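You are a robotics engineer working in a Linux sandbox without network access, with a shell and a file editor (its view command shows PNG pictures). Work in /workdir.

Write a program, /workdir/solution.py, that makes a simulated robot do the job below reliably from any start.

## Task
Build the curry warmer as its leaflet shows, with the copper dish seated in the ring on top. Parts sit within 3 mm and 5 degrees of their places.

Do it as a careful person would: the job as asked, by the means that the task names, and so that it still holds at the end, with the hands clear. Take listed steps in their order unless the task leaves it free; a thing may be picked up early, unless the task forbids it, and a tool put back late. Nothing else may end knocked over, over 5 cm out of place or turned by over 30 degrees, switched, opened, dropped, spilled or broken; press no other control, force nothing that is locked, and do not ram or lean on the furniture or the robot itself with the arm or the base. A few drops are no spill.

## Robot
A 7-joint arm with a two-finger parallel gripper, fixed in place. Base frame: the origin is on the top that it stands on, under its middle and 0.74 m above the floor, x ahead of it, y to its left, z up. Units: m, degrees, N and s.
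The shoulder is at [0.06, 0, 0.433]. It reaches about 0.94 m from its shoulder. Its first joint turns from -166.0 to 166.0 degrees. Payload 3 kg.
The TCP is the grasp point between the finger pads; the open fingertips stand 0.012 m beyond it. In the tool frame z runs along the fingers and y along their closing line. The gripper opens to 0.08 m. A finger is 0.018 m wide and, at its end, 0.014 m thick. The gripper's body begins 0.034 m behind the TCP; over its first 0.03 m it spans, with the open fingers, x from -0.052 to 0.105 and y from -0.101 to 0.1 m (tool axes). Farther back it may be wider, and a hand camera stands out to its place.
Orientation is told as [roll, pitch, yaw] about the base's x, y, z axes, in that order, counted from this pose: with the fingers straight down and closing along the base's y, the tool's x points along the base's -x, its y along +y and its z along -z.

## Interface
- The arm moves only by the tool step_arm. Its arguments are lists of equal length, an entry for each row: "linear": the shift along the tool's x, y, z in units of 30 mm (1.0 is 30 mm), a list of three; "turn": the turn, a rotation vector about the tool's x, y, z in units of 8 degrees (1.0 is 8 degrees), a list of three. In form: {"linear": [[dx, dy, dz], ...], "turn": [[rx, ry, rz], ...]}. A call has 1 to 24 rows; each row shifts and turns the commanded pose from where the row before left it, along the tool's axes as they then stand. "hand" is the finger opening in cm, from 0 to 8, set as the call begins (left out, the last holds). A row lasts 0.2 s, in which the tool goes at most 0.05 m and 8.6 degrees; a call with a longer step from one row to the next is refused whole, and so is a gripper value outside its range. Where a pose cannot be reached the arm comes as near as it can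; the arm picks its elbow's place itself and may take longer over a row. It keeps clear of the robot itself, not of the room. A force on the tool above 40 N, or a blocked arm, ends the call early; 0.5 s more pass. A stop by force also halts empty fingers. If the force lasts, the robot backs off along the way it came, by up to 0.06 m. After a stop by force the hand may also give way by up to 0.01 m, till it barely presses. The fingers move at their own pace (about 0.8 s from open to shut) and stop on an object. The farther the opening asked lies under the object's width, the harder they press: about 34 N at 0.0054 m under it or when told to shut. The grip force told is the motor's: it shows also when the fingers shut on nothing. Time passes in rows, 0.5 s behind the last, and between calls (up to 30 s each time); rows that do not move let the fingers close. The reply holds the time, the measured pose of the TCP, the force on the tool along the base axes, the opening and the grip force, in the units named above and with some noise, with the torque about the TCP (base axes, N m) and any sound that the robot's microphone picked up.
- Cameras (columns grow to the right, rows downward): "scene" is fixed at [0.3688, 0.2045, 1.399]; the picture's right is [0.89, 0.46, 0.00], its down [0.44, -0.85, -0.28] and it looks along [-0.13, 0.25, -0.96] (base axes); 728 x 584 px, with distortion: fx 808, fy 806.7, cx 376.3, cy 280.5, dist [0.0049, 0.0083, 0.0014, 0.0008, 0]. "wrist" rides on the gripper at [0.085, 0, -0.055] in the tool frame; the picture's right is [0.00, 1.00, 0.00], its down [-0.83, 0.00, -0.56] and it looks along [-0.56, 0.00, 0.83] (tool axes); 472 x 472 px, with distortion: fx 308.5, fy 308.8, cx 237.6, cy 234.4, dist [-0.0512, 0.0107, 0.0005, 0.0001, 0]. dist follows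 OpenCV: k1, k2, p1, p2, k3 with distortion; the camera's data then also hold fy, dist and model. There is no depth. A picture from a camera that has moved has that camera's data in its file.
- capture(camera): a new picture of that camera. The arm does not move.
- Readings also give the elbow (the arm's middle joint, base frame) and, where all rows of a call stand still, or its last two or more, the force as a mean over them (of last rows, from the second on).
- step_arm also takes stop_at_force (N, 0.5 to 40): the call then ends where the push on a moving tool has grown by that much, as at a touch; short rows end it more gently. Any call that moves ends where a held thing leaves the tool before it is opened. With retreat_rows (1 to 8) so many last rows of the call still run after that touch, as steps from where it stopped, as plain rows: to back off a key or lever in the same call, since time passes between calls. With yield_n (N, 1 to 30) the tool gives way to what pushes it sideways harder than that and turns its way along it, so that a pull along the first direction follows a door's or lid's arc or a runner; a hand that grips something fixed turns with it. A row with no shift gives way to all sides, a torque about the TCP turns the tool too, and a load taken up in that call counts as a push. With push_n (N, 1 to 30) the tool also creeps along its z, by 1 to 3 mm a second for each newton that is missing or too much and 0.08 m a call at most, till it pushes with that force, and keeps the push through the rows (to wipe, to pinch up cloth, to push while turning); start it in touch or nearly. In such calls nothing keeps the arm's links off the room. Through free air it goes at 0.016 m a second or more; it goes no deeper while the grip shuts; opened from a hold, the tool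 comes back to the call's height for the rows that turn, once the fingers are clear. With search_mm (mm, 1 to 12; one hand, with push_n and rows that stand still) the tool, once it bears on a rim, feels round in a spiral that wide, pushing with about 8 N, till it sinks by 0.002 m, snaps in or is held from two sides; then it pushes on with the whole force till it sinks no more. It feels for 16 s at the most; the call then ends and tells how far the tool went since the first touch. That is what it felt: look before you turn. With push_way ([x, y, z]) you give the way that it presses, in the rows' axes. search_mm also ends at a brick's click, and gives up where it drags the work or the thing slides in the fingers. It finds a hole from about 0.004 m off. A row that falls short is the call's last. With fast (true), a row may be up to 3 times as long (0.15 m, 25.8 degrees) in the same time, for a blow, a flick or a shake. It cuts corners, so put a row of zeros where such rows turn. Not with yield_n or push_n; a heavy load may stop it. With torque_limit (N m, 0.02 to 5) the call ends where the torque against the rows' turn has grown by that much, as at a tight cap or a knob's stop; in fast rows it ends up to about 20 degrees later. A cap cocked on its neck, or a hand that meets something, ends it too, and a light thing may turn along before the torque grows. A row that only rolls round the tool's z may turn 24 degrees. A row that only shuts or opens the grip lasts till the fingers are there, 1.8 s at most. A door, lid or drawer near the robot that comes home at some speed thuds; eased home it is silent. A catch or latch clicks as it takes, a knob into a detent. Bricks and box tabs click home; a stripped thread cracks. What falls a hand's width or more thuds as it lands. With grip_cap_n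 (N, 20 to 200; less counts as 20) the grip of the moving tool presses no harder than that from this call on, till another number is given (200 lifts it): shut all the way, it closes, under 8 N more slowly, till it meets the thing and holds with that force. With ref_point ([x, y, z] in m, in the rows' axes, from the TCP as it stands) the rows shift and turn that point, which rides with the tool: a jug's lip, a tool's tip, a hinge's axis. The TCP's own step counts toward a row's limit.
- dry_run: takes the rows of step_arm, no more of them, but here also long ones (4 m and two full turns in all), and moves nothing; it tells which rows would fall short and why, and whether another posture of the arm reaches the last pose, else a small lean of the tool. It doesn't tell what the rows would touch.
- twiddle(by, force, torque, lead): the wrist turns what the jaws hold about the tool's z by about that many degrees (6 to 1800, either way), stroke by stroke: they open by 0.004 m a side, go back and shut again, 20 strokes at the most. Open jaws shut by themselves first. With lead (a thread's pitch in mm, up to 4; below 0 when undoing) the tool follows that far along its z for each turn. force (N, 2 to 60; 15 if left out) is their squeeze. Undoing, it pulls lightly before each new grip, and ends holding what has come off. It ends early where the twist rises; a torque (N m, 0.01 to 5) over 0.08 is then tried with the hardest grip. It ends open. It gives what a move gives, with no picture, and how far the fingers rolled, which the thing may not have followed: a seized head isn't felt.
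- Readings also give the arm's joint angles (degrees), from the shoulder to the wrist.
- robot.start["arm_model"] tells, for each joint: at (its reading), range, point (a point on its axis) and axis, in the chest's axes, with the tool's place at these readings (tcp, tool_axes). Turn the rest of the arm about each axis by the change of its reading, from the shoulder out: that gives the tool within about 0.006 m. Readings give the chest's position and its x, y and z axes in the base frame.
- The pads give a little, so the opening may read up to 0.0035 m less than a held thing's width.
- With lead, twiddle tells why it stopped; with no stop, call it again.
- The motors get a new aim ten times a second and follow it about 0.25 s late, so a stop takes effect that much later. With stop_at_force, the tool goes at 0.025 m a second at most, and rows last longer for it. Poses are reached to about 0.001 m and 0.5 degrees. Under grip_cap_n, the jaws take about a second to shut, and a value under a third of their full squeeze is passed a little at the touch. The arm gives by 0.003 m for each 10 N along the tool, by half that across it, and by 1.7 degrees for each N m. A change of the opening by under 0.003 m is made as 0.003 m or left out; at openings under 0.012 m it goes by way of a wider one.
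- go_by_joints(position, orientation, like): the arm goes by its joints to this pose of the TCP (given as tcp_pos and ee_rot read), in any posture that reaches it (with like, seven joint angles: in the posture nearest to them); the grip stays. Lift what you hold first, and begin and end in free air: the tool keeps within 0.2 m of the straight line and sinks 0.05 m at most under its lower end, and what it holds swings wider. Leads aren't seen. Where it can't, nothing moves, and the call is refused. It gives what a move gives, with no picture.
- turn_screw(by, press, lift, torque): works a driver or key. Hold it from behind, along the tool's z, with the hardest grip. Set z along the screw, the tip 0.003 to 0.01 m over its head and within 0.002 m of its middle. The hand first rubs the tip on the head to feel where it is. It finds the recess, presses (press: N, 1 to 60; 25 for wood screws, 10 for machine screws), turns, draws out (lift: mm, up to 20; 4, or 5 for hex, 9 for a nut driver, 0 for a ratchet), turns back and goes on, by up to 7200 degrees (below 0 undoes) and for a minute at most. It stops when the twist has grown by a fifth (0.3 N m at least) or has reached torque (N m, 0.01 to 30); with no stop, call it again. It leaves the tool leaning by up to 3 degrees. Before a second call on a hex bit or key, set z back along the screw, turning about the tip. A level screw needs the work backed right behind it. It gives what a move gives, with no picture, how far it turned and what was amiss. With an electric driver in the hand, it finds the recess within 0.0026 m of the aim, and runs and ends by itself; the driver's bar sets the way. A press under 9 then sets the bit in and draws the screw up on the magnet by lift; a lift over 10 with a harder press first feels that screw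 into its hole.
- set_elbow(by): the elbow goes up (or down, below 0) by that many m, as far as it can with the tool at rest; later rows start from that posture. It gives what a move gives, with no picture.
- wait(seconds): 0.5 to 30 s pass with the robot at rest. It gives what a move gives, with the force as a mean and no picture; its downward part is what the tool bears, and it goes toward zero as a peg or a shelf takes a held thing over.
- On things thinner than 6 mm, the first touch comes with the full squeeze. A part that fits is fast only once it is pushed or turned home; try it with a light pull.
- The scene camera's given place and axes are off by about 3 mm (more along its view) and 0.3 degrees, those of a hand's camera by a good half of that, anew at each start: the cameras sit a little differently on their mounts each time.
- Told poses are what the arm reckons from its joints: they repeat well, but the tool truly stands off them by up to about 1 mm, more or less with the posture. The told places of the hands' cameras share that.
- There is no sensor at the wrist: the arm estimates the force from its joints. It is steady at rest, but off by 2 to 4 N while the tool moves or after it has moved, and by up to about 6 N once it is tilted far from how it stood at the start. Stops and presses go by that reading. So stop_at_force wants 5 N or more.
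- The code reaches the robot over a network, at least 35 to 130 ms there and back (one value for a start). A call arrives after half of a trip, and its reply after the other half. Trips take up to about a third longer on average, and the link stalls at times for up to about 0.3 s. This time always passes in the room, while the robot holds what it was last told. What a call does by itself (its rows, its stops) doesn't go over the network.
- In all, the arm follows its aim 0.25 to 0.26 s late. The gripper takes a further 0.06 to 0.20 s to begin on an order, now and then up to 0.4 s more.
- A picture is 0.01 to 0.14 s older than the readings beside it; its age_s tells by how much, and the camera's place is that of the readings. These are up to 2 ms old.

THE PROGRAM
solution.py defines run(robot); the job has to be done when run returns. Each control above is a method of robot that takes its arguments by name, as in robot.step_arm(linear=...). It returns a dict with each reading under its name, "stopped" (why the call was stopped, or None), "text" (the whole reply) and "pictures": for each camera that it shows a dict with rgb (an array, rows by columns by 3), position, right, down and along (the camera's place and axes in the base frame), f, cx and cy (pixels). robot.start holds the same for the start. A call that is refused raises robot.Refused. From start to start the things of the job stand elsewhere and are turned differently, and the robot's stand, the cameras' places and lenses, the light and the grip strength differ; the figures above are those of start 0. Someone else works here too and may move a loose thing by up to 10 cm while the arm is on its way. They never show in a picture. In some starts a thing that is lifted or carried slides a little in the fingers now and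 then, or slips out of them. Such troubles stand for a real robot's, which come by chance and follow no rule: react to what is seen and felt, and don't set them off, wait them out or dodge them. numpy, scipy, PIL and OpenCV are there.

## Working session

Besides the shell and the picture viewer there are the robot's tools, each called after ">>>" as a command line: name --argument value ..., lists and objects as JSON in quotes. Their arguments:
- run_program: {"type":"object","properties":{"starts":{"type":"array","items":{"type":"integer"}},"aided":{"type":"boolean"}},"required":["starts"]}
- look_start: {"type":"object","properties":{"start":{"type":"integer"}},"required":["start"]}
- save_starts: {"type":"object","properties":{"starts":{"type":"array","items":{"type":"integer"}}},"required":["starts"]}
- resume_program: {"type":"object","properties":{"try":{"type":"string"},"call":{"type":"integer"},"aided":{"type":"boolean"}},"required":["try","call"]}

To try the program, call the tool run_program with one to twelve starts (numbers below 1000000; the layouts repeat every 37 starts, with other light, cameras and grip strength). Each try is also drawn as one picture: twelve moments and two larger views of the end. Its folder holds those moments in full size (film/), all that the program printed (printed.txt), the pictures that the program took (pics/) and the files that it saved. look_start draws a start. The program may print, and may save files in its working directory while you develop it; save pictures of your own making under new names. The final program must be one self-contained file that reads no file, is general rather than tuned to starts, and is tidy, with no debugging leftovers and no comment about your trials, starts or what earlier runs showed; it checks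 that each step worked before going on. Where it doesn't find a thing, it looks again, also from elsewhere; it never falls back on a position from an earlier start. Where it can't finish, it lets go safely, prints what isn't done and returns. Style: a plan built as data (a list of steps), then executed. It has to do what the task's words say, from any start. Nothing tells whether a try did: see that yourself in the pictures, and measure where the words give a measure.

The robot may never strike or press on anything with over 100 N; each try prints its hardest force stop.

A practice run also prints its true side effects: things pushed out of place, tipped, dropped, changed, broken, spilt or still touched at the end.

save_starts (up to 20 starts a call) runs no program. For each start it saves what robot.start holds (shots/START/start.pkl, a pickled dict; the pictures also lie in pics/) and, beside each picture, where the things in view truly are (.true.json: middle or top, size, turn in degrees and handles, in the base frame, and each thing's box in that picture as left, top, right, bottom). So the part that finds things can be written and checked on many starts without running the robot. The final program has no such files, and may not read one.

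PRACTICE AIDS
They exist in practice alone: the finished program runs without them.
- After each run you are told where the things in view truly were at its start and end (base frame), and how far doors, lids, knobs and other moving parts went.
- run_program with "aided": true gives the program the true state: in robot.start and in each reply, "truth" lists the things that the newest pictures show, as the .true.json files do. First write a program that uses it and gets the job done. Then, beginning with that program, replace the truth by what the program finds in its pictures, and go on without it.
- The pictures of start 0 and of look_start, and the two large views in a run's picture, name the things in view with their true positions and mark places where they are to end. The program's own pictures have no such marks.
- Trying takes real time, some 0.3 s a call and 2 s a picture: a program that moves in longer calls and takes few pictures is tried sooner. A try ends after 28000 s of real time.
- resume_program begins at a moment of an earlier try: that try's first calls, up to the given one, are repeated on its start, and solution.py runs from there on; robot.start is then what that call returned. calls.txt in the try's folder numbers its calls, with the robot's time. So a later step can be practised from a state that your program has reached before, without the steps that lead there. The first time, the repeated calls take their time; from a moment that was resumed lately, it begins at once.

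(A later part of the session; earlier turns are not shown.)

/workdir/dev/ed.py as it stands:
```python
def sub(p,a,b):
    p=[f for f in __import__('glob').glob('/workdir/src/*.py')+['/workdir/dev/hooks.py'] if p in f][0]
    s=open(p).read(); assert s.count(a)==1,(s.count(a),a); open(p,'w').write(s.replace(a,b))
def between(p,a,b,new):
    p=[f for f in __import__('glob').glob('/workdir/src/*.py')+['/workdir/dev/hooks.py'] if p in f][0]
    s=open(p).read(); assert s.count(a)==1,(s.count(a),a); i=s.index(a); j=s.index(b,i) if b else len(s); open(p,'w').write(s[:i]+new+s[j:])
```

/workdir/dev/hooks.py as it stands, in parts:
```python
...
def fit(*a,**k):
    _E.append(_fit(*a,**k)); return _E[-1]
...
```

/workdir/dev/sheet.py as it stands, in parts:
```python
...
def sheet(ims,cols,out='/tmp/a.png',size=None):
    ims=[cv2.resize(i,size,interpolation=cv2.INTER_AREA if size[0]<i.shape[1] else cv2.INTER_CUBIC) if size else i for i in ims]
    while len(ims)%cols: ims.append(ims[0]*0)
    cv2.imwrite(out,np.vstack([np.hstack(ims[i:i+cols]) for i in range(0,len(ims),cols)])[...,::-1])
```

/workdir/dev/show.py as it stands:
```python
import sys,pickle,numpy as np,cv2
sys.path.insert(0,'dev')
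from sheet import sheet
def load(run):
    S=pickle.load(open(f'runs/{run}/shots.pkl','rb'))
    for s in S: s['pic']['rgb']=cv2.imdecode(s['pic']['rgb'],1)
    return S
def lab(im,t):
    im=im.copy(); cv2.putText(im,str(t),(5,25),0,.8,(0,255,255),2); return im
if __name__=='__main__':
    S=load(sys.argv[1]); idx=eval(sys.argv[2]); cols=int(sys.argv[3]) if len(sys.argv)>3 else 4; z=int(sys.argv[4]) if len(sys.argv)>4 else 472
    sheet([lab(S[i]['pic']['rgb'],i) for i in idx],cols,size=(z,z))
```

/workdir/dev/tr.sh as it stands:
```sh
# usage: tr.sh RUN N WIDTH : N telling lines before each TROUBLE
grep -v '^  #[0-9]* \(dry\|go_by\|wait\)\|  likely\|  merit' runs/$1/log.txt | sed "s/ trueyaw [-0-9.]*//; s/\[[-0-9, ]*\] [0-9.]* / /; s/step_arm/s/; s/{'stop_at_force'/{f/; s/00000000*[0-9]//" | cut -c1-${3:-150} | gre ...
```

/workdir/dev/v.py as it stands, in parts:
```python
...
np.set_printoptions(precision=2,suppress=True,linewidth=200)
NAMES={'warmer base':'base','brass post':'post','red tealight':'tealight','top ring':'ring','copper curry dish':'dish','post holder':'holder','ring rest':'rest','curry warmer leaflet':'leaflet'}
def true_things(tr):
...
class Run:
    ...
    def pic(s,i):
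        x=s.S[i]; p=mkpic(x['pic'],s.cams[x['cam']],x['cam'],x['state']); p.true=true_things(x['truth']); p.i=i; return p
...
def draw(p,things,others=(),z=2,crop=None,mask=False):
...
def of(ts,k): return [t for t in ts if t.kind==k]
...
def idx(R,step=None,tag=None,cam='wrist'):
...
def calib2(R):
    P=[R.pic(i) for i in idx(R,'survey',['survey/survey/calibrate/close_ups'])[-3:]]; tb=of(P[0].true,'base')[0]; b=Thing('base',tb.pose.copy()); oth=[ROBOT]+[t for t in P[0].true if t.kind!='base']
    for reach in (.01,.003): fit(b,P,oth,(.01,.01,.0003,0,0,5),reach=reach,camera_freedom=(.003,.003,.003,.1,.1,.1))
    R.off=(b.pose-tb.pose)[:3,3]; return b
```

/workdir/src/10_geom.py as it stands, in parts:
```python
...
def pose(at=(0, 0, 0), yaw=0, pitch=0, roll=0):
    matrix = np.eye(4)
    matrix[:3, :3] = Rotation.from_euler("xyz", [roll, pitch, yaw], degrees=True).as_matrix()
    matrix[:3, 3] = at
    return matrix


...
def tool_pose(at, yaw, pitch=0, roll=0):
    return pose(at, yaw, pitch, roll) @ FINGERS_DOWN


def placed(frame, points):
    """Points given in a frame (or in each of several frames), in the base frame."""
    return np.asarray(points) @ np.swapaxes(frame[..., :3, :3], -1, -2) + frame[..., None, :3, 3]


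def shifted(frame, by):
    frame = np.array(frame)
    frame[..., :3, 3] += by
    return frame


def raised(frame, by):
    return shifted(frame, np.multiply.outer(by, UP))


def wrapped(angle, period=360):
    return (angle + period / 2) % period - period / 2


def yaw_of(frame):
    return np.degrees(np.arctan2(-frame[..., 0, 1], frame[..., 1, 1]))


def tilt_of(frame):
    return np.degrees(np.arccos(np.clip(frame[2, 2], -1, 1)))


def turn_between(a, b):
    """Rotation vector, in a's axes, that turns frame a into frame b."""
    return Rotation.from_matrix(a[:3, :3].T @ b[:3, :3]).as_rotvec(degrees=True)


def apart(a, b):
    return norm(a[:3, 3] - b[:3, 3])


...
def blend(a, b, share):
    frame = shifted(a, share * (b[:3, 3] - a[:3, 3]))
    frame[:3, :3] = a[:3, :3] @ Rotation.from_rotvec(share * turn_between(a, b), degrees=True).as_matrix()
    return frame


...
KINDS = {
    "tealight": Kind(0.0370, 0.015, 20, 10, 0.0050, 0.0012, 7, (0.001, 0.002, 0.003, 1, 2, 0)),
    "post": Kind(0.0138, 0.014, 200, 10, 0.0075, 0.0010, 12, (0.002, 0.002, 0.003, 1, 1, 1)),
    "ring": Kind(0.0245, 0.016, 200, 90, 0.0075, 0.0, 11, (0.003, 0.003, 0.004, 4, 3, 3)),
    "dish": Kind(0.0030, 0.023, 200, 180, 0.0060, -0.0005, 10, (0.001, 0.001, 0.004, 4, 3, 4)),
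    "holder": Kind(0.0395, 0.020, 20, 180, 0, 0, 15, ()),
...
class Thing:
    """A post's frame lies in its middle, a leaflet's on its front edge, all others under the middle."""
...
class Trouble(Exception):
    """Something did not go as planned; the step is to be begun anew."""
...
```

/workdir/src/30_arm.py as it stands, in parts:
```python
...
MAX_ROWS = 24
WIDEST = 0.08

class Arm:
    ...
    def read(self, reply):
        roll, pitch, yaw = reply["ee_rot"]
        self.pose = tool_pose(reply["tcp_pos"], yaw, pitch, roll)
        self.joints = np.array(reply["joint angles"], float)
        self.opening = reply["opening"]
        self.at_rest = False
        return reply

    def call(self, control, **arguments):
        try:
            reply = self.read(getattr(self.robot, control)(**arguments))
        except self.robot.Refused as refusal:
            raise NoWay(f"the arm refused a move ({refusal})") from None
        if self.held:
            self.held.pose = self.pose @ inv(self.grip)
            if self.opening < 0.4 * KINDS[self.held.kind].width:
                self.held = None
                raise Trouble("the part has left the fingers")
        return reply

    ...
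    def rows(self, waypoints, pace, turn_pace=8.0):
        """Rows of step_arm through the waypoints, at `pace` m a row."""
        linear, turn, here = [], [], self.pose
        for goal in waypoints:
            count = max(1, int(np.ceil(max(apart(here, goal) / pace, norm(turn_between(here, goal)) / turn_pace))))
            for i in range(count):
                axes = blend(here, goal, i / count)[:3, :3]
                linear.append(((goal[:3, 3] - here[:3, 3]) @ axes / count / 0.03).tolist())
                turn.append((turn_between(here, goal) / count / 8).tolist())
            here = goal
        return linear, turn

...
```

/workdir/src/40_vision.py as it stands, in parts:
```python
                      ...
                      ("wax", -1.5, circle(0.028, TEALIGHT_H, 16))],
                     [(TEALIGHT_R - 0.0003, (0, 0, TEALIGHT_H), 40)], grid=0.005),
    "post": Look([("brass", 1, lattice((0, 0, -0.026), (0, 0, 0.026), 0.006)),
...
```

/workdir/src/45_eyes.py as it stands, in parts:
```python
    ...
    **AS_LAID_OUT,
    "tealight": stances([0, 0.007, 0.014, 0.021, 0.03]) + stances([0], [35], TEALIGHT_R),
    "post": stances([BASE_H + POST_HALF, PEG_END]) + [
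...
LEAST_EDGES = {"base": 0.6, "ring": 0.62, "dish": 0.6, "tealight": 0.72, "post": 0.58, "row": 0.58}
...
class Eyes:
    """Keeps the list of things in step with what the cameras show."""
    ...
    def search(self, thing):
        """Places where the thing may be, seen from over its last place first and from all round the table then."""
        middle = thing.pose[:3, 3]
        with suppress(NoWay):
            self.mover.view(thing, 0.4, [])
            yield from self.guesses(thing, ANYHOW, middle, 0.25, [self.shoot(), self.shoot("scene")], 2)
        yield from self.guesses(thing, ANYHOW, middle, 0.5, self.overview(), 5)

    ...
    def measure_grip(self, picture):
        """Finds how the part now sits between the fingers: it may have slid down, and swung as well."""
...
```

```bash
cd /workdir && awk '/STEP top ring/{f++} f>=1' runs/014_start52/log.txt | grep  'GRIP\|CONFIRM\|stop_at\|TROUBLE\|SETIN\|STEP' | sed "s/step_arm/s/; s/{'stop_at_force'/{f/; s/00000000*[0-9]//; s/\[[-0-9, ]*\] [0-9.]* / /" | cut -c1-140 | (head -32; echo ...; tail -22); grep -A14 '#686 PIC' runs/014_start57/log.txt | cut -c1-200; grep -A10 '#696 PIC' runs/014_start57/log.txt | cut -c1-200
```

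```text
STEP top ring
CONFIRM True 0.80 ring at [0.3815 0.03   0.0136] yaw 61.0 tilt 0.0 ERR [-1.5  2.  -0.4] trueyaw -29.0 tilt 0
  #326 s 3 {f: 10} [0.4131, 0.0855, 0.0506] [-0.1, 0.0, -28.9] F [-1.5, 0.8, 0.9] 0.0399 0.0   
  #328 s 9 {f: 10} [0.4122, 0.0857, 0.0156] [0.2, -0.3, -29.4] F [-0.8, -0.6, 1.1] 0.0399 0.0   
GRIP 0.58 [62.3 -0.9  6.3] ring at [ 0.4634 -0.2739  0.1059] yaw 47.2 tilt 1.7 ERR [ 0.3  2.  -1.1] trueyaw -48.0 tilt 2
CONFIRM True 0.76 base at [ 0.462  -0.2761  0.    ] yaw 47.0 tilt 0.0 ERR [-0.   1.9  0. ] trueyaw 48.0 tilt 0
  #339 s 4 {f: 7} [0.5056, -0.2313, 0.1017] [-1.7, 0.0, -42.9] F [-1.2, 0.5, -2.3] 0.0239 27.6   
GRIP 0.58 [62.5 -1.2  6.5] ring at [ 0.4623 -0.2763  0.0953] yaw 47.2 tilt 0.2 ERR [ 0.3  2.7 -0.7] trueyaw -49.0 tilt 0
CONFIRM True 0.78 base at [ 0.4619 -0.2759  0.    ] yaw 47.0 tilt 0.0 ERR [-0.1  2.1  0. ] trueyaw 48.0 tilt 0
  #342 s 3 {f: 11} [0.5054, -0.2311, 0.0932] [-1.7, 0.0, -42.9] F [-1.2, 0.9, -2.0] 0.0239 28.1   
  #344 s 8 {f: 11} [0.5058, -0.2308, 0.0887] [-1.5, -0.1, -43.0] F [-0.6, 0.5, -3.2] 0.0239 28.1  stopped in row 8: the force on the tool ch
  #348 s 1 {f: 7} [0.506, -0.2316, 0.1022] [-1.7, 0.2, -43.0] F [-1.3, 1.2, -2.0] 0.0239 27.7   
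GRIP 0.58 [62.2 -1.4  6.4] ring at [ 0.4625 -0.2763  0.0968] yaw 47.3 tilt 1.1 ERR [ 0.5  2.8 -1.2] trueyaw -49.0 tilt 1
CONFIRM True 0.76 base at [ 0.462  -0.2759 -0.    ] yaw 47.0 tilt 0.0 ERR [ 0.   2.1 -0. ] trueyaw 48.0 tilt 0
  #351 s 3 {f: 11} [0.5056, -0.2315, 0.0933] [-0.6, 0.4, -43.6] F [-0.8, 0.6, -1.9] 0.0239 28.1   
  #353 s 8 {f: 11} [0.5055, -0.2311, 0.089] [-0.5, 0.2, -43.0] F [-0.6, -0.3, -1.1] 0.0239 27.6  stopped in row 8: the force on the tool cha
  #357 s 1 {f: 7} [0.5056, -0.2319, 0.1022] [-0.7, 0.5, -43.1] F [-0.8, 0.8, -2.2] 0.0239 28.0   
GRIP 0.58 [62.3 -1.8  6.1] ring at [ 0.462  -0.2765  0.0961] yaw 47.5 tilt 0.2 ERR [ 0.   2.5 -0.9] trueyaw -49.0 tilt 0
CONFIRM True 0.76 base at [ 0.462 -0.276  0.   ] yaw 47.0 tilt 0.0 ERR [-0.  2.  0.] trueyaw 48.0 tilt 0
  #360 s 3 {f: 11} [0.5072, -0.2316, 0.0925] [-0.5, 0.5, -43.6] F [-0.6, 0.7, -1.3] 0.0239 28.2   
  #362 s 7 {f: 11} [0.5081, -0.2319, 0.0886] [-0.6, 0.2, -43.6] F [-0.3, 1.1, -2.6] 0.0239 27.9  stopped in row 7: the force on the tool cha
  #366 s 1 {f: 7} [0.5064, -0.2312, 0.1015] [-0.5, 0.9, -43.6] F [-0.3, 1.2, -2.7] 0.0239 28.1   
GRIP 0.59 [62.2 -3.   6.3] ring at [ 0.4626 -0.2755  0.0956] yaw 48.0 tilt 0.5 ERR [-0.4  2.5 -1.4] trueyaw -49.0 tilt 1
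CONFIRM True 0.78 base at [ 0.462  -0.2759  0.    ] yaw 47.0 tilt 0.0 ERR [-0.   2.1  0. ] trueyaw 48.0 tilt 0
  #369 s 3 {f: 11} [0.5064, -0.2314, 0.0931] [0.0, 0.6, -44.7] F [-0.3, 1.2, -1.6] 0.0239 28.6   
  #371 s 8 {f: 11} [0.5076, -0.2316, 0.089] [0.0, 0.6, -44.7] F [0.5, 0.5, -1.5] 0.0239 27.8  stopped in row 8: the force on the tool change
  #375 s 1 {f: 7} [0.5062, -0.2315, 0.1023] [-0.5, 0.4, -44.1] F [-0.1, -0.4, -2.7] 0.0237 27.8   
GRIP 0.59 [62.1 -4.2  6.1] ring at [ 0.4619 -0.2755  0.0964] yaw 48.6 tilt 0.6 ERR [-0.1  2.6 -0.6] trueyaw -50.0 tilt 0
CONFIRM True 0.77 base at [ 0.462  -0.2761  0.    ] yaw 47.0 tilt 0.0 ERR [0.  1.9 0. ] trueyaw 48.0 tilt 0
  #378 s 3 {f: 11} [0.507, -0.2331, 0.0929] [0.2, 0.6, -45.9] F [-0.8, 0.3, -1.8] 0.0237 27.9   
  #380 s 8 {f: 11} [0.5067, -0.2329, 0.0888] [0.0, 0.9, -45.9] F [-0.3, 0.3, -1.6] 0.0237 27.7  stopped in row 7: the force on the tool chan
  #384 s 1 {f: 7} [0.5076, -0.2335, 0.1015] [0.0, 0.9, -45.9] F [-0.4, 0.9, -1.6] 0.0237 28.3   
...
GRIP 0.76 [62.2 -0.9  1.6] ring at [ 0.4616 -0.2741  0.1105] yaw 46.3 tilt 0.9 ERR [-0.4  2.8 -0.5] trueyaw -43.0 tilt 1
CONFIRM True 0.72 base at [ 0.462  -0.2758  0.0003] yaw 47.0 tilt 0.0 ERR [0.  2.2 0.3] trueyaw 48.0 tilt 0
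  #506 s 4 {f: 7} [0.5042, -0.2313, 0.0973] [-0.7, 0.3, -42.5] F [-0.1, 0.7, -2.5] 0.0246 28.2   
GRIP 0.78 [62.2 -0.9  1.6] ring at [ 0.461  -0.2761  0.0959] yaw 46.8 tilt 0.1 ERR [ 0.   2.9 -0.1] trueyaw -43.0 tilt 0
CONFIRM True 0.78 base at [ 0.462  -0.2759  0.0002] yaw 47.0 tilt 0.0 ERR [0.  2.1 0.2] trueyaw 48.0 tilt 0
  #509 s 3 {f: 11} [0.5054, -0.2307, 0.0881] [-0.7, 0.2, -42.5] F [-1.5, 0.3, -1.0] 0.0246 28.1   
  #511 s 8 {f: 11} [0.5054, -0.2308, 0.0775] [-0.9, 0.5, -42.0] F [-0.9, 0.7, -0.4] 0.0246 27.9   
SETIN [ 0.4 -0.4 -0.1]
CONFIRM True 0.79 base at [ 0.4624 -0.2762 -0.    ] yaw 47.0 tilt 0.0 ERR [ 0.4  1.8 -0. ] trueyaw 48.0 tilt 0
STEP copper dish
CONFIRM True 0.82 dish at [ 0.6903 -0.3607  0.0001] yaw 10.7 tilt 0.0 ERR [-0.7  2.3  0.6] trueyaw 11.0 tilt 0
  #539 s 3 {f: 10} [0.6777, -0.2897, 0.0775] [-14.1, 0.0, 10.8] F [-1.3, 1.5, -0.2] 0.0262 0.0   
  #541 s 9 {f: 10} [0.6763, -0.2903, 0.0422] [-13.6, 0.0, 10.8] F [-0.9, 0.3, 1.0] 0.0262 0.1   
GRIP 0.76 [-0.3 70.9 42.9] dish at [ 0.4621 -0.2754  0.1106] yaw 47.3 tilt 0.4 ERR [-0.9  0.4  1.1] trueyaw 47.0 tilt 1
CONFIRM True 0.73 base at [ 0.4622 -0.2767  0.    ] yaw 47.0 tilt 0.0 ERR [0.2 1.3 0. ] trueyaw 48.0 tilt 0
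  #552 s 4 {f: 7} [0.4095, -0.2294, 0.1396] [-14.1, 0.2, 47.0] F [-1.0, 1.3, -3.9] 0.0029 27.7   
GRIP 0.74 [-0.7 71.2 42.8] dish at [ 0.4623 -0.277   0.0969] yaw 47.2 tilt 0.2 ERR [-0.8  0.9  0.4] trueyaw 47.0 tilt 1
CONFIRM True 0.76 base at [ 0.4622 -0.2769  0.    ] yaw 47.0 tilt 0.0 ERR [0.2 1.1 0. ] trueyaw 48.0 tilt 0
  #555 s 3 {f: 10} [0.4099, -0.2289, 0.1289] [-14.1, 0.2, 47.0] F [-0.2, 0.9, -3.3] 0.0029 28.0   
  #557 s 6 {f: 10} [0.4096, -0.2287, 0.1207] [-14.3, 0.4, 47.0] F [-0.7, 0.1, -2.7] 0.0029 28.1   
SETIN [ 0.2 -0.   0.2]
CONFIRM True 0.80 base at [ 0.4625 -0.2761  0.0001] yaw 47.0 tilt 0.0 ERR [0.5 1.9 0.1] trueyaw 48.0 tilt 0
  #686 PIC 109 wrist is_seated/locate/close_ups
   likely post [([0.232, 0.476, 0.007], 90, 0.84), ([0.232, 0.451, 0.007], 90, 0.55), ([0.242, 0.471, 0.028], 50, 0.55)]
   merit post edge 0.36 colour 0.31 [0.2409 0.4709 0.0085] 90
   merit post edge 0.54 colour 0.83 [0.2312 0.4704 0.0072] 87
   merit post edge 0.30 colour 0.50 [0.2297 0.4522 0.0063] 88
   merit post edge 0.33 colour 0.53 [0.2418 0.4758 0.0283] 52
RECOGNISE False post at [0.2415 0.4714 0.0081] yaw -90.0 tilt 90.0 ERR [ 7.5 -0.6  1.1] trueyaw 0.0 tilt 90
  #687 go_by_joints   [0.3824, 0.4714, 0.2835] [0.1, -0.3, 179.9] F [-0.8, -2.2, 2.3] 0.0799 0.1 [54, 15, 1, 122, 0, 43, -124] 877.0  
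  #689 PIC 110 wrist is_seated/locate/search
  #690 PIC 111 scene is_seated/locate/search
   likely post [([0.237, 0.466, 0.017], 70, 0.88), ([0.247, 0.471, 0.034], 70, 0.85), ([0.227, 0.481, 0.007], 90, 0.7)]
  #691 go_by_joints   [0.2467, 0.4698, 0.1197] [-0.1, 0.1, -159.9] F [-1.3, -3.2, 3.4] 0.0799 0.1 [66, 29, 2, 134, -3, 17, -130] 880.2  
  #693 PIC 112 wrist is_seated/locate/close_ups
  #694 go_by_joints   [0.2348, 0.4561, 0.12] [0.0, -0.2, 80.2] F [-0.8, -2.1, 1.8] 0.0799 0.0 [68, 28, 0, 137, -1, 15, -11] 885.2  
  #696 PIC 113 wrist is_seated/locate/close_ups
  #696 PIC 113 wrist is_seated/locate/close_ups
   likely post [([0.232, 0.461, 0.007], 90, 0.84), ([0.227, 0.481, 0.007], 90, 0.59), ([0.242, 0.471, 0.028], 50, 0.54)]
   merit post edge 0.42 colour 0.74 [0.2339 0.4675 0.0147] 69
   merit post edge 0.45 colour 0.84 [0.2305 0.4659 0.0081] 82
   merit post edge 0.44 colour 0.39 [0.2268 0.4773 0.0092] 88
   merit post edge 0.33 colour 0.53 [0.2419 0.4753 0.0298] 50
RECOGNISE False post at [0.2365 0.4664 0.017 ] yaw 75.0 tilt 70.0 ERR [ 2.5 -5.6 10. ] trueyaw 0.0 tilt 90
  #697 go_by_joints   [0.2444, 0.4605, 0.1198] [0.1, -0.2, 80.3] F [0.4, -1.4, 1.1] 0.0799 0.1 [67, 28, 1, 136, -1, 16, -12] 887.7  
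  #699 PIC 114 wrist is_seated/locate/close_ups
  #700 go_by_joints   [0.2574, 0.4713, 0.12] [-0.1, -0.1, -179.9] F [0.3, -2.3, 1.7] 0.0799 0.1 [68, 30, -1, 133, 2, 18, -114] 892.3  
  #702 PIC 115 wrist is_seated/locate/close_ups
```

```bash
cd /workdir && sed -n 60,200p dev/v.py; cat dev/t_plan.py; cat dev/ed.py
```

```text
        if l.startswith('STEP'): cur=[l[5:].strip(),[],True]; out.append(cur)
        elif l.startswith('TROUBLE'): cur[2]=False
        elif cur and ' PIC ' in l: cur[1].append(int(l.split()[2]))
    return [(n,[k for k in KINDS if k in n][0],dict(zip('over near grip lift hover low low_s down after after_s'.split(),i))) for n,i,ok in out if ok]
def idx(R,step=None,tag=None,cam='wrist'):
    out=[]; cur='survey'
    for l in open(f'runs/{R.name}/log.txt'):
        if l.startswith('STEP'): cur=l[5:].strip()
        elif l.startswith('real time'): break
        elif ' PIC ' in l:
            w=l.split()+['']
            if w[3]==cam and (step is None or step in cur) and (tag is None or w[4] in tag): out.append(int(w[2]))
    return out
def calib2(R):
    P=[R.pic(i) for i in idx(R,'survey',['survey/survey/calibrate/close_ups'])[-3:]]; tb=of(P[0].true,'base')[0]; b=Thing('base',tb.pose.copy()); oth=[ROBOT]+[t for t in P[0].true if t.kind!='base']
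    for reach in (.01,.003): fit(b,P,oth,(.01,.01,.0003,0,0,5),reach=reach,camera_freedom=(.003,.003,.003,.1,.1,.1))
    R.off=(b.pose-tb.pose)[:3,3]; return b
exec(open('dev/v.py').read())
import types
L=pickle.load(open('dev/layouts.pkl','rb'))
def world(n):
    st=pickle.load(open(f'shots/{n}/start.pkl','rb')); T=[ROBOT]+[Thing(k,p.copy()) for k,p in L[n]]
    return T,Mover(Arm(types.SimpleNamespace(start=st)),T)
def pit(g): return round(float(Rotation.from_matrix((g@FINGERS_DOWN)[:3,:3]).as_euler('xyz',degrees=True)[1]))
if __name__=='__main__':
  for n in eval(sys.argv[1]):
    T,mv=world(n); done=[]; line=f'{n:2d}'; t0=time.time()
    if not of(T,'base'): continue
    base=of(T,'base')[0]
    for step in make_plan(base):
        c=[t for t in of(T,step.kind) if t not in done]
        if not c: continue
        part=max(c,key=lambda t:norm(t.pose[:2,3]-SHOULDER)); S=seats(step,base); g=next(mv.best_grasps(part,S,base,[]),None); o=KINDS[part.kind].opening; g=g and (part.pose@g[0].aim,)
        line+=f' {step.kind[0]}'+('NONE' if g is None else '%.1f/%.1f'%(mv.rate(g[0][None],o,part)[0][0],mv.rate(S@inv(part.pose)@g[0],o,part,base)[0].min())+(f'@{pit(g[0])}' if pit(g[0]) else ''))
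        part.pose=S[0]; done.append(part)
    print(line.replace('0.','.'),'%ds'%(time.time()-t0))
def sub(p,a,b):
    p=[f for f in __import__('glob').glob('/workdir/src/*.py')+['/workdir/dev/hooks.py'] if p in f][0]
    s=open(p).read(); assert s.count(a)==1,(s.count(a),a); open(p,'w').write(s.replace(a,b))
def between(p,a,b,new):
    p=[f for f in __import__('glob').glob('/workdir/src/*.py')+['/workdir/dev/hooks.py'] if p in f][0]
    s=open(p).read(); assert s.count(a)==1,(s.count(a),a); i=s.index(a); j=s.index(b,i) if b else len(s); open(p,'w').write(s[:i]+new+s[j:])
```

```bash
cd /workdir && grep -m3 'calibrate' runs/014_start52/log.txt; sed -i "s#\['survey/survey/calibrate/close_ups'\]#['survey/survey/calibrate/close_ups','survey/survey/spot/calibrate/close_ups']#" dev/v.py && python - <<'E'
exec(open('dev/v.py').read())
ims=[]
for name,step in (('014_start52','ring'),('013_start19','ring')):
    R=Run(name); calib2(R); I=idx(R,step,['set_in/line_up'])
    p=R.pic(I[1]); t=of(p.true,'ring')[0]; t.pose=shifted(t.pose,R.off); print(fit(t,[p],[],(.002,.002,.002,2,2,1),reach=.002))
    ims.append(draw(p,[t],z=2))
R=Run('014_start57'); calib2(R)
for i in (108,109):
    p=R.pic(i); t=Thing('post',pose((.2328,.4704,.007),90,90)); ims.append(draw(p,[t],z=4,crop=40))
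sheet(ims,2,size=(700,700))
E
```

```text
  #23 PIC 11 wrist survey/survey/spot/calibrate/close_ups
  #26 PIC 12 wrist survey/survey/spot/calibrate/close_ups
  #29 PIC 13 wrist survey/survey/spot/calibrate/close_ups
0.7697558792182935
0.7592166969931995
```

View /tmp/a.png

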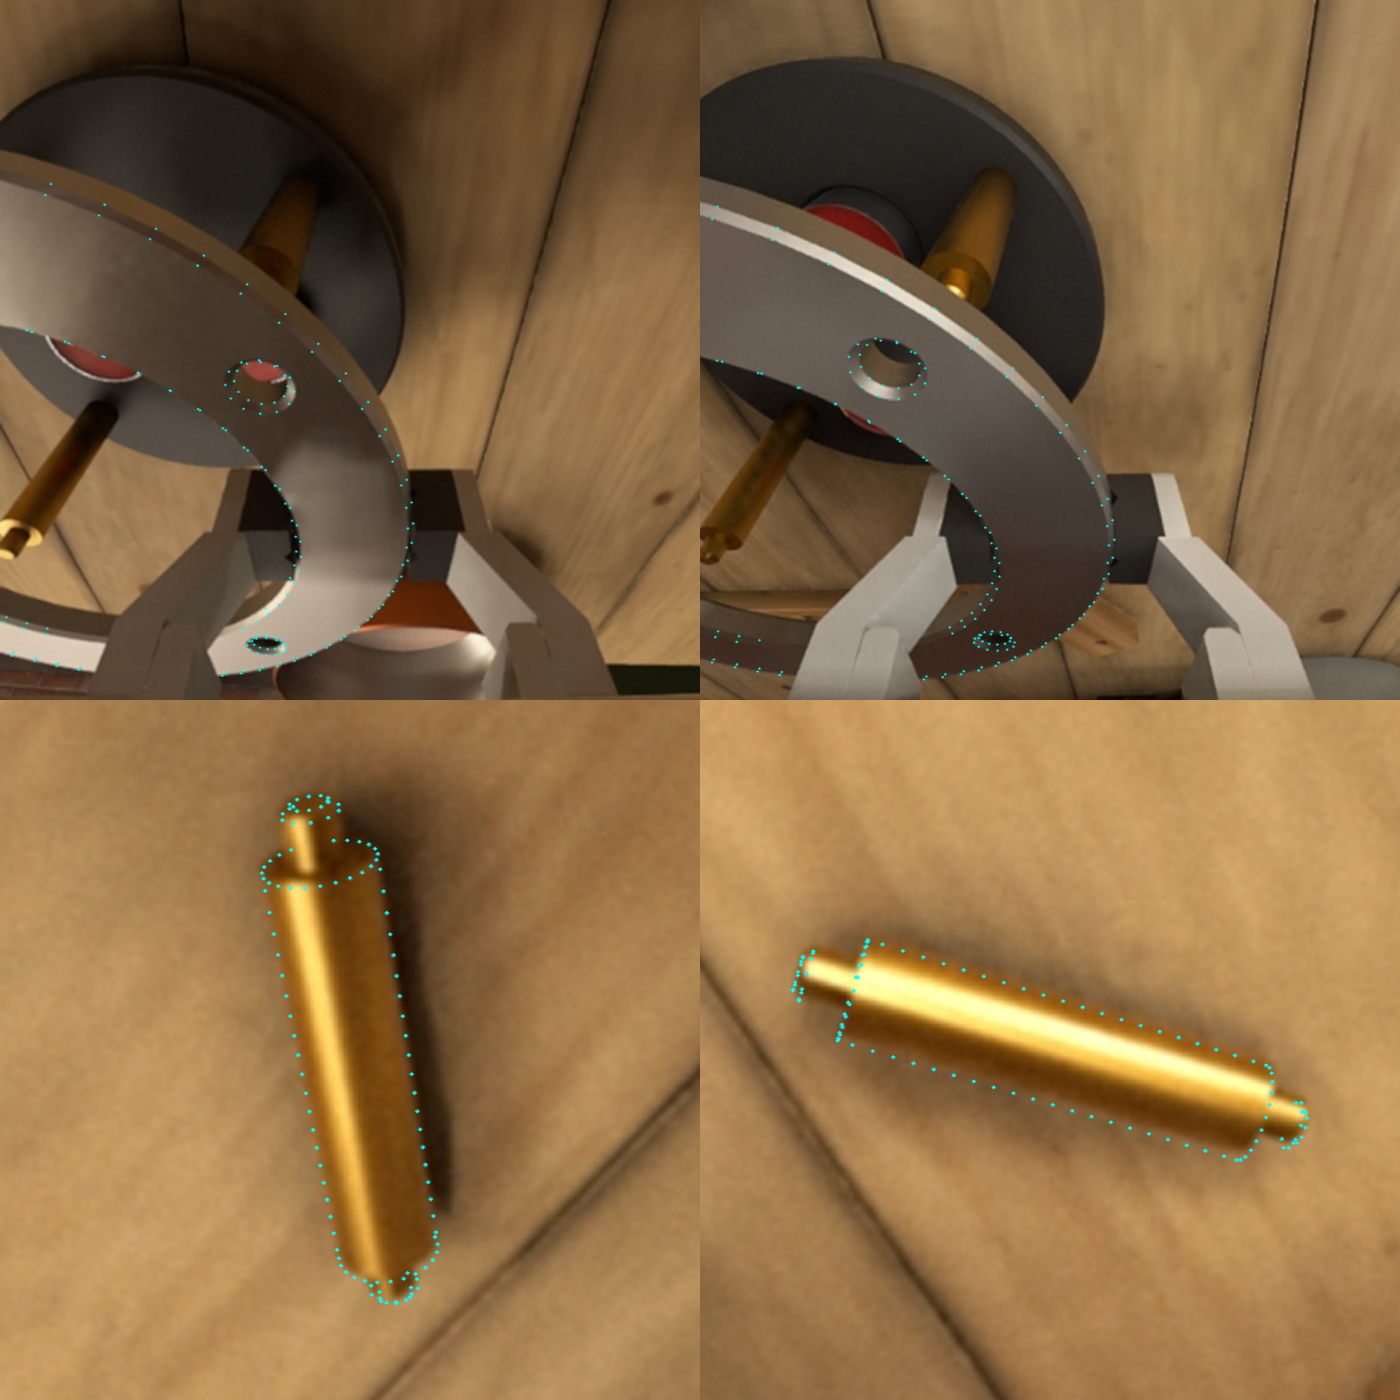

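```bash
cd /workdir && cp -r src /tmp/src_014 && cat > dev/t_grip2.py <<'E'
exec(open('dev/v.py').read())
import re,glob,types,multiprocessing as mp
def one(name):
    cv2.setNumThreads(1)
    R=Run(name)
    try: calib2(R)
    except Exception as e: return name+' skip',[]
    out=[]; eyes=Eyes.__new__(Eyes); arm=eyes.arm=types.SimpleNamespace(); n=0; line=''
    L=open(f'runs/{name}/log.txt').read().splitlines()
    for j,l in enumerate(L):
        m=re.match(r'CONFIRM True \S+ (\w+) at \[(.*?)\] yaw (\S+) tilt (\S+)',l)
        if m and m[1]!='base': part=Thing(m[1],pose([float(x) for x in m[2].split()],float(m[3]),float(m[4])))
        m=re.search(r"'hand': 0\} (\[.*?\]) (\[.*?\])",l)
        if m: r,p,y=eval(m[2]); arm.grip=inv(part.pose)@tool_pose(eval(m[1]),y,p,r); arm.held=part; n=0
        if ' PIC ' in l and 'line_up' in l and n<2:
            n+=1; P=R.pic(int(l.split()[2])); arm.pose=P.tool; part.pose=prior=P.tool@inv(arm.grip); t0=time.process_time()
            try: eyes.measure_grip(P)
            except Trouble: line+=f' [{P.i} {part.kind} FAIL]'; continue
            tr=R.S[P.i]['truth']; c=placed(part.pose,[(0,0,{'tealight':.0085,'ring':.004,'dish':.0325}.get(part.kind,0))])[0]
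            x=[x for x in tr if NAMES.get(x['name'])==part.kind]
            if not x: continue
            x=min(x,key=lambda x:norm(c-x['centre'])); m=re.search(r'base at.*ERR \[(.*?)\]',' '.join(L[j+1:j+4])); off=np.array(m[1].split(),float)/1e3 if m else R.off
            e=(c-x['centre']-off)*1e3; t=tilt_of(part.pose); et=abs(min(t,180-t)-min(x['tilt'],180-x['tilt'])); ey=abs(wrapped(yaw_of(part.pose)-x['yaw'],KINDS[part.kind].symmetry))*(part.kind in('ring','dish'))
            s=fit(Thing(part.kind,part.pose),[P],[],np.zeros(6)); out.append((part.kind,n,norm(e[:2]),abs(e[2]),et,ey,s,time.process_time()-t0))
            if norm(e[:2])>2 or abs(e[2])>2.5 or et>2.5 or ey>2 or s<.62 or apart(prior,part.pose)>.004 or norm(turn_between(prior,part.pose))>3.5: line+=f' [{P.i} {part.kind[0]}{n} moved {apart(prior,part.pose)*1e3:.0f}/{norm(turn_between(prior,part.pose)):.0f} err {norm(e[:2]):.1f} {e[2]:.1f} t{et:.0f} y{ey:.0f} s{s:.2f}]'
    return name[2:].replace('start','')+line if line else '',out
if __name__=='__main__':
    names=[d[5:] for p in sys.argv[1:] for d in sorted(glob.glob(f'runs/{p}*'))]
    with mp.Pool() as pool: res=pool.map(one,names,1)
    for l,_ in res: l and print(l)
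    A=[x for _,o in res for x in o]
    for k in ('tealight','post','ring','dish'):
        for n in (1,2):
            v=np.array([x[2:] for x in A if x[:2]==(k,n)]); print(k,n,len(v),'mean xy z tilt yaw s t',v.mean(0),'max',v.max(0)[:4])
E
python - <<'E'
exec(open('dev/ed.py').read())
between('45_','    def measure_grip(self, picture):','','''    def measure_grip(self, picture):
        """Finds how the part now sits between the fingers: it may have slid down, spun, and swung as well."""
        def best_of(frames, reach=0.0025):
            trials = [Thing(part.kind, frame) for frame in frames]
            merits = [fit(trial, [picture], [], KINDS[part.kind].play, about=tool, reach=reach)
                      - 2 * apart(trial.pose, part.pose) - 0.004 * norm(turn_between(trial.pose, part.pose))
                      for trial in trials]
            return max(merits), trials[np.argmax(merits)].pose

        part, tool = self.arm.held, self.arm.pose
        wide = part.kind in ("ring", "dish")
        usual = [(yaw, 0, 0) for yaw in ((0, -6, 6) if wide else (0,))]
        unusual = [*usual, *product([0], range(-32, 33, 8), (0, -7, 7) if wide else (0,))]
        for swings, enough in (usual, LEAST_EDGES[part.kind] + 0.06), (unusual, 0.42):
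            merit, best = best_of(tool @ pose((0, 0, 0), *swing) @ inv(tool) @ raised(part.pose, -slide)
                                  for swing in swings for slide in np.arange(0, 0.028, 0.003))
            if wide:
                merit, best = best_of(best @ pose(yaw=spin) for spin in range(-16, 17, 2))
            if merit > enough:
                part.pose = best_of([best], 0.001)[1]
                self.arm.grip = inv(part.pose) @ tool
                return
        raise Trouble("the part cannot be made out between the fingers")


''')
E
nproc; time python dev/t_grip2.py 011 012 013 014
```

```text
2
2_11 [71 d2 moved 1/2 err 1.1 1.6 t0 y2 s0.76]
2_2 [23 t2 moved 0/1 err 1.5 -2.6 t1 y0 s0.90] [73 d1 moved 5/6 err 1.4 1.2 t0 y0 s0.76]
012_start36 skip
3_12 [20 t1 moved 1/0 err 2.7 -0.4 t0 y0 s0.88] [21 t2 moved 0/0 err 2.3 -0.0 t0 y0 s0.88] [28 t1 moved 1/0 err 2.3 -0.3 t0 y0 s0.88] [29 t2 moved 0/0 err 2.1 -0.1 t1 y0 s0.91] [36 p1 moved 13/1 err 0.9 0.0 t0 y0 s0.78] [76 d1 moved 5/6 err 0.4 0.8 t0 y0 s0.80]
3_19 [21 t2 moved 1/0 err 2.1 -1.2 t1 y0 s0.89] [37 t2 moved 1/1 err 2.2 -0.9 t1 y0 s0.89] [78 r1 moved 2/5 err 0.2 -1.0 t0 y0 s0.75]
3_27 [21 t2 moved 1/0 err 2.1 -0.8 t0 y0 s0.89]
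3_3 [20 t1 moved 1/0 err 2.3 -1.2 t0 y0 s0.88] [28 t1 moved 1/0 err 1.9 -1.0 t4 y0 s0.71] [29 t2 moved 0/1 err 2.0 -1.0 t3 y0 s0.79] [44 p1 moved 14/0 err 0.5 -1.0 t1 y0 s0.73] [60 p1 moved 12/0 err 1.3 -1.6 t0 y0 s0.82]
3_36 [21 t2 moved 1/1 err 2.0 -1.3 t0 y0 s0.92] [28 t1 moved 2/0 err 2.2 -1.1 t0 y0 s0.89] [84 d1 moved 3/4 err 0.4 1.4 t0 y1 s0.73]
3_6 [76 d1 moved 3/4 err 2.2 2.8 t0 y0 s0.71] [77 d2 moved 1/0 err 2.0 2.8 t0 y0 s0.71]
3_9 [39 t2 moved 1/0 err 2.1 -0.2 t0 y0 s0.88]
4_47 [36 t1 moved 1/0 err 2.8 -2.1 t0 y0 s0.89] [37 t2 moved 0/0 err 2.6 -2.6 t1 y0 s0.90]
4_50 [20 t1 moved 1/0 err 2.8 -1.0 t1 y0 s0.86] [28 t1 moved 1/0 err 2.1 -0.2 t0 y0 s0.87] [29 t2 moved 0/1 err 2.4 -0.2 t0 y0 s0.88]
4_51 [21 t2 moved 0/0 err 2.3 -1.4 t0 y0 s0.89]
4_52 [68 r1 moved 7/7 err 3.8 2.2 t0 y1 s0.70] [69 r2 moved 5/2 err 0.9 -0.4 t0 y0 s0.76]
4_53 [21 t2 moved 0/1 err 2.0 -0.4 t0 y0 s0.91] [29 t2 moved 0/0 err 2.4 -1.8 t0 y0 s0.90] [76 d1 moved 1/2 err 1.0 0.6 t0 y2 s0.79]
4_54 [36 p1 moved 27/0 err 0.4 1.8 t1 y0 s0.65] [37 p2 moved 5/1 err 1.6 -2.5 t1 y0 s0.69] [76 d1 moved 6/3 err 2.3 -1.0 t0 y1 s0.72]
4_55 [20 t1 moved 2/0 err 2.1 -0.7 t0 y0 s0.88] [21 t2 moved 1/0 err 2.1 -0.7 t0 y0 s0.88] [28 t1 moved 2/0 err 2.3 -1.0 t0 y0 s0.89]
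4_57 [28 t1 moved 0/1 err 2.7 -1.6 t1 y0 s0.90]
4_59 [20 t1 moved 1/0 err 2.3 -0.2 t0 y0 s0.87] [21 t2 moved 0/1 err 2.3 -0.5 t1 y0 s0.89] [76 d1 moved 6/5 err 1.1 2.1 t0 y0 s0.76]
4_61 [29 t2 moved 0/0 err 2.7 -0.4 t0 y0 s0.86] [60 p1 moved 26/9 err 1.1 4.3 t2 y0 s0.63] [77 d1 moved 2/4 err 5.8 -2.0 t0 y0 s0.68] [78 d2 moved 0/0 err 5.7 -1.4 t1 y0 s0.67]
4_62 [29 t2 moved 0/1 err 2.1 -0.6 t1 y0 s0.89]
4_65 [20 t1 moved 2/0 err 2.4 -0.4 t1 y0 s0.89]
tealight 1 53 mean xy z tilt yaw s t [1.44 0.72 0.5  0.   0.88 0.11] max [2.82 2.32 3.67 0.  ]
tealight 2 53 mean xy z tilt yaw s t [1.56 0.78 0.52 0.   0.89 0.1 ] max [2.67 2.65 2.9  0.  ]
post 1 103 mean xy z tilt yaw s t [0.76 0.79 0.48 0.   0.75 0.18] max [1.99 4.25 1.53 0.  ]
post 2 102 mean xy z tilt yaw s t [0.78 0.8  0.43 0.   0.75 0.17] max [1.79 2.45 1.25 0.  ]
ring 1 26 mean xy z tilt yaw s t [0.74 0.44 0.3  0.37 0.74 1.33] max [3.82 2.16 0.63 0.89]
ring 2 25 mean xy z tilt yaw s t [0.63 0.29 0.23 0.25 0.75 1.07] max [1.15 0.81 0.5  0.82]
dish 1 25 mean xy z tilt yaw s t [1.15 0.87 0.36 0.48 0.75 1.74] max [5.79 2.81 1.23 2.27]
dish 2 24 mean xy z tilt yaw s t [1.18 0.81 0.4  0.53 0.76 1.37] max [5.69 2.83 0.84 2.02]
real	1m48.853s
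user	3m31.449s
sys	0m1.165s
```

```bash
cd /workdir && sed -e 's/^            s=fit(Thing.*$/            T=pose(yaw=yaw_of(P.tool))[:3,:3]; pc=placed(prior,[(0,0,{"tealight":.0085,"ring":.004,"dish":.0325}.get(part.kind,0))])[0]; d=(x["centre"]+off-pc)@T*1e3; dy=wrapped(x["yaw"]-yaw_of(prior),90); out.append((part.kind,n,*(e@T),*d))/' -e 's/^            if norm(e\[:2\])>2 or.*$/            if n==1 and (norm(d)>3 or (part.kind in ("ring","dish") and abs(dy)>2)): line+=f" [{P.i} {part.kind} true move {np.round(d,1)} yaw {dy:.0f} tilt {x['"'tilt'"']} side {np.round((pc-P.tool[:3,3])@T*1e3)} open {P.opening}]"/' dev/t_grip2.py > /tmp/t_g3.py && python /tmp/t_g3.py 012 013 014
```

```text
2_2 [73 dish true move [ 6.1 -0.5 -0.6] yaw -6 tilt 1 side [ 1. 72. -9.] open 0.0029]
2_23 [106 ring true move [0.6 2.6 1.4] yaw 1 tilt 0 side [ -1. -65.   2.] open 0.0244]
2_26 [62 ring true move [-2.3  0.2  0.6] yaw -2 tilt 0 side [  1. -65.   3.] open 0.0245]
012_start36 skip
3_12 [36 post true move [ -1.2  -0.  -13.1] yaw 2 tilt 0 side [ -0.   0. -16.] open 0.0133] [76 dish true move [ 4.8 -0.2 -0.1] yaw 6 tilt 1 side [  1. -71. -10.] open 0.0029]
3_19 [78 ring true move [ 0.8  0.9 -1. ] yaw 5 tilt 2 side [  0. -64.   2.] open 0.0241] [105 dish true move [ 1.9 -2.5 -1.4] yaw 2 tilt 2 side [ -0. -71. -10.] open 0.0046]
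3_3 [44 post true move [  1.    0.2 -12.5] yaw 36 tilt 0 side [ -0.   0. -15.] open 0.0129] [60 post true move [ -1.   -1.1 -10.5] yaw -17 tilt 0 side [  1.   0. -15.] open 0.0129] [76 dish true move [-2.9 -0.1 -0.6] yaw -3 tilt 2 side [ -1. -71. -11.] open 0.0046]
3_36 [84 dish true move [-2.4  0.2 -1.4] yaw 3 tilt 1 side [  0.  72. -10.] open 0.0029]
3_6 [76 dish true move [-2.5 -1.7 -1.2] yaw -3 tilt 1 side [  0. -72.  -9.] open 0.0029]
4_47 [36 tealight true move [-3.   1.3  1.6] yaw 20 tilt 0 side [ -0.   0. -12.] open 0.0365]
4_50 [20 tealight true move [-2.5  0.9  1.8] yaw 11 tilt 0 side [  0.  -0. -10.] open 0.0364]
4_52 [68 ring true move [-1.9  1.1 -5.1] yaw -6 tilt 2 side [  1. -64.   2.] open 0.0239]
4_54 [36 post true move [  1.8   1.7 -28.8] yaw 13 tilt 2 side [  0.  -0. -14.] open 0.0057] [76 dish true move [ 3.4 -0.2 -1.6] yaw 2 tilt 1 side [  0. -72. -10.] open 0.0038]
4_55 [76 dish true move [-3.7  1.4 -0.3] yaw 2 tilt 2 side [  1.  71. -11.] open 0.0043]
4_57 [28 tealight true move [-2.8 -0.4  1.6] yaw -4 tilt 0 side [  0.   0. -11.] open 0.0364] [68 post true move [-3.1 -2.7 -0.6] yaw 17 tilt 178 side [ -9.   0. -15.] open 0.0128]
4_59 [76 dish true move [ 7.3  0.9 -2. ] yaw -5 tilt 2 side [  1.  72. -10.] open 0.0034]
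4_61 [60 post true move [ -4.8  -0.8 -29.5] yaw 24 tilt 10 side [ -0.   0. -15.] open 0.0057] [77 dish true move [-5.  -0.8  0.3] yaw 4 tilt 1 side [  0.  71. -10.] open 0.003]
tealight 1 53 mean xy z tilt yaw s t [ 1.33  0.   -0.64 -0.82  0.45  1.08] max [2.81 0.99 0.51 1.46]
tealight 2 53 mean xy z tilt yaw s t [ 1.41 -0.04 -0.73 -1.32  0.04  0.66] max [2.67 1.24 0.37 0.51]
post 1 103 mean xy z tilt yaw s t [ 0.24  0.17 -0.62 -0.44  0.17 -0.06] max [1.49 1.87 4.25 1.81]
post 2 102 mean xy z tilt yaw s t [ 0.23  0.1  -0.73 -0.18 -0.14  0.66] max [1.66 1.64 2.41 1.48]
ring 1 26 mean xy z tilt yaw s t [-0.36  0.09 -0.22 -0.18  0.84  0.28] max [0.82 1.09 2.16 1.14]
ring 2 25 mean xy z tilt yaw s t [-0.41  0.15 -0.18  0.6  -0.18  0.05] max [0.33 0.89 0.52 4.17]
dish 1 25 mean xy z tilt yaw s t [ 0.11  0.05  0.6   0.4   0.05 -0.65] max [5.73 2.14 2.81 7.28]
dish 2 24 mean xy z tilt yaw s t [ 0.24  0.25  0.5   0.11 -0.23 -0.57] max [5.66 2.03 2.83 1.66]
```

```bash
cd /workdir && python - <<'E'
exec(open('dev/ed.py').read())
sub('45_','''        usual = [(yaw, 0, 0) for yaw in ((0, -6, 6) if wide else (0,))]''','''        usual = [(yaw, 0, 0) for yaw in (range(-8, 9, 2) if wide else (0,))]''')
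sub('45_','''np.arange(0, 0.028, 0.003))''','''np.arange(-0.003, 0.04, 0.003))''')
sub('45_','''                merit, best = best_of(best @ pose(yaw=spin) for spin in range(-16, 17, 2))''',
'''                merit, best = best_of(blend(part.pose, best, share) @ pose(yaw=spin)
                                      for share in (0.5, 1) for spin in range(-16, 17, 2))''')
sub('40_','TEALIGHT_R - 0.0003','TEALIGHT_R')
sub('30_','self.opening < 0.4 * KINDS[self.held.kind].width','self.opening < SHUT')
sub('30_','WIDEST = 0.08','WIDEST, SHUT = 0.08, 0.0012')
E
time python dev/t_grip2.py 012 013 014
```

```text
2_11 [22 t1 moved 3/0 err 0.5 -3.0 t0 y0 s0.90] [23 t2 moved 0/0 err 0.8 -3.1 t1 y0 s0.91]
2_19 [24 t2 moved 1/1 err 2.9 -1.1 t1 y0 s0.89]
2_2 [73 d1 moved 5/5 err 1.4 1.2 t0 y0 s0.78]
2_21 [23 t2 moved 0/1 err 2.5 -2.0 t1 y0 s0.92]
2_26 [22 t1 moved 2/1 err 1.7 -3.1 t1 y0 s0.88] [23 t2 moved 0/0 err 1.8 -2.6 t0 y0 s0.89]
012_start36 skip
3_12 [20 t1 moved 1/0 err 3.3 -0.9 t1 y0 s0.88] [21 t2 moved 1/0 err 3.3 -0.7 t1 y0 s0.88] [28 t1 moved 1/0 err 3.1 -0.8 t0 y0 s0.88] [29 t2 moved 0/1 err 3.0 -0.7 t0 y0 s0.91] [36 p1 moved 13/1 err 0.9 0.0 t0 y0 s0.78] [76 d1 moved 5/6 err 0.3 0.6 t0 y0 s0.80]
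3_19 [21 t2 moved 1/1 err 2.5 -1.5 t0 y0 s0.89] [36 t1 moved 1/0 err 2.1 -0.6 t0 y0 s0.88] [37 t2 moved 1/1 err 3.0 -1.4 t1 y0 s0.89] [78 r1 moved 2/5 err 0.2 -1.0 t0 y0 s0.75] [105 d1 moved 3/3 err 0.6 0.3 t1 y4 s0.82] [106 d2 moved 1/0 err 0.8 0.4 t0 y4 s0.83]
3_27 [21 t2 moved 1/0 err 2.7 -1.2 t0 y0 s0.89]
3_3 [20 t1 moved 1/0 err 3.3 -2.4 t0 y0 s0.88] [21 t2 moved 0/0 err 3.0 -3.0 t1 y0 s0.89] [28 t1 moved 2/1 err 2.7 -0.0 t3 y0 s0.72] [29 t2 moved 0/1 err 2.7 -0.1 t3 y0 s0.72] [44 p1 moved 14/0 err 0.5 -1.0 t1 y0 s0.73] [60 p1 moved 12/0 err 1.3 -1.6 t0 y0 s0.82]
3_36 [20 t1 moved 2/0 err 2.1 -2.7 t1 y0 s0.92] [21 t2 moved 1/1 err 2.6 -2.6 t1 y0 s0.92] [28 t1 moved 2/0 err 2.6 -1.8 t0 y0 s0.89] [29 t2 moved 0/1 err 2.0 -1.7 t0 y0 s0.92] [84 d1 moved 3/4 err 0.3 1.3 t0 y1 s0.73]
3_6 [76 d1 moved 4/4 err 1.0 3.0 t1 y1 s0.74] [77 d2 moved 1/1 err 0.8 2.8 t1 y1 s0.73]
3_8 [33 t2 moved 1/0 err 0.4 -3.4 t1 y0 s0.91]
3_9 [39 t2 moved 1/0 err 2.7 -0.6 t1 y0 s0.88]
4_47 [21 t2 moved 1/0 err 2.4 -1.3 t1 y0 s0.89] [36 t1 moved 1/1 err 3.0 -2.4 t1 y0 s0.89]
4_50 [20 t1 moved 1/0 err 3.2 -1.3 t0 y0 s0.87] [21 t2 moved 1/0 err 2.6 -1.4 t0 y0 s0.86] [28 t1 moved 1/0 err 2.7 -0.6 t0 y0 s0.87] [29 t2 moved 0/1 err 3.2 -0.8 t1 y0 s0.88]
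4_51 [20 t1 moved 1/0 err 2.6 -1.0 t0 y0 s0.89] [21 t2 moved 1/0 err 3.3 -2.1 t0 y0 s0.89]
4_52 [68 r1 moved 7/7 err 0.3 -1.1 t0 y0 s0.77]
4_53 [21 t2 moved 1/1 err 2.7 -0.9 t1 y0 s0.91] [28 t1 moved 3/0 err 2.9 -2.0 t0 y0 s0.90] [29 t2 moved 1/0 err 3.4 -3.0 t0 y0 s0.90] [76 d1 moved 2/3 err 1.6 1.2 t0 y3 s0.80] [77 d2 moved 1/2 err 2.0 1.0 t1 y1 s0.78]
4_54 [21 t2 moved 1/0 err 2.1 -1.0 t0 y0 s0.88] [36 p1 moved 30/1 err 0.3 -1.3 t1 y0 s0.66]
4_55 [20 t1 moved 2/1 err 2.3 -0.9 t1 y0 s0.88] [21 t2 moved 1/0 err 2.5 -1.0 t1 y0 s0.88] [28 t1 moved 2/0 err 3.2 -2.1 t1 y0 s0.89] [29 t2 moved 0/0 err 3.0 -2.5 t1 y0 s0.89]
4_57 [28 t1 moved 1/0 err 2.4 -1.5 t0 y0 s0.92] [68 p1 moved 3/1 err 2.2 2.1 t1 y0 s0.75]
4_59 [20 t1 moved 1/1 err 2.4 -0.4 t0 y0 s0.87] [21 t2 moved 0/1 err 2.5 -0.7 t1 y0 s0.89] [76 d1 moved 6/5 err 1.1 2.1 t0 y0 s0.76]
4_61 [21 t2 moved 0/0 err 2.7 -0.6 t1 y0 s0.89] [28 t1 moved 1/0 err 2.0 -1.2 t1 y0 s0.86] [29 t2 moved 1/0 err 3.4 -0.9 t0 y0 s0.86] [60 p1 moved 26/9 err 1.1 4.3 t2 y0 s0.63] [61 p2 moved 2/0 err 2.3 5.2 t1 y0 s0.71] [77 d1 moved 6/4 err 0.9 1.1 t0 y0 s0.72]
4_62 [28 t1 moved 1/0 err 2.0 -0.5 t1 y0 s0.87] [29 t2 moved 1/1 err 2.9 -1.1 t0 y0 s0.89]
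4_65 [20 t1 moved 2/0 err 2.8 -0.7 t0 y0 s0.90] [21 t2 moved 0/0 err 2.3 -1.3 t0 y0 s0.90] [28 t1 moved 2/0 err 2.6 -1.8 t0 y0 s0.89] [29 t2 moved 1/0 err 2.8 -2.3 t0 y0 s0.89]
tealight 1 53 mean xy z tilt yaw s t [1.73 1.04 0.56 0.   0.88 0.14] max [3.31 3.06 3.23 0.  ]
tealight 2 53 mean xy z tilt yaw s t [1.94 1.16 0.54 0.   0.89 0.14] max [3.41 3.4  2.55 0.  ]
post 1 103 mean xy z tilt yaw s t [0.75 0.75 0.47 0.   0.76 0.24] max [2.18 4.25 1.53 0.  ]
post 2 102 mean xy z tilt yaw s t [0.79 0.76 0.43 0.   0.75 0.22] max [2.26 5.21 1.26 0.  ]
ring 1 26 mean xy z tilt yaw s t [0.6  0.4  0.29 0.35 0.74 3.42] max [1.14 1.08 0.63 0.82]
ring 2 25 mean xy z tilt yaw s t [0.63 0.29 0.24 0.25 0.75 3.43] max [1.15 0.81 0.56 0.82]
dish 1 25 mean xy z tilt yaw s t [0.82 0.79 0.41 0.61 0.77 4.39] max [1.96 2.99 0.78 4.44]
dish 2 24 mean xy z tilt yaw s t [0.9  0.89 0.38 0.49 0.76 4.46] max [2.01 2.83 0.88 3.59]
real	4m2.264s
user	7m55.159s
sys	0m0.859s
```

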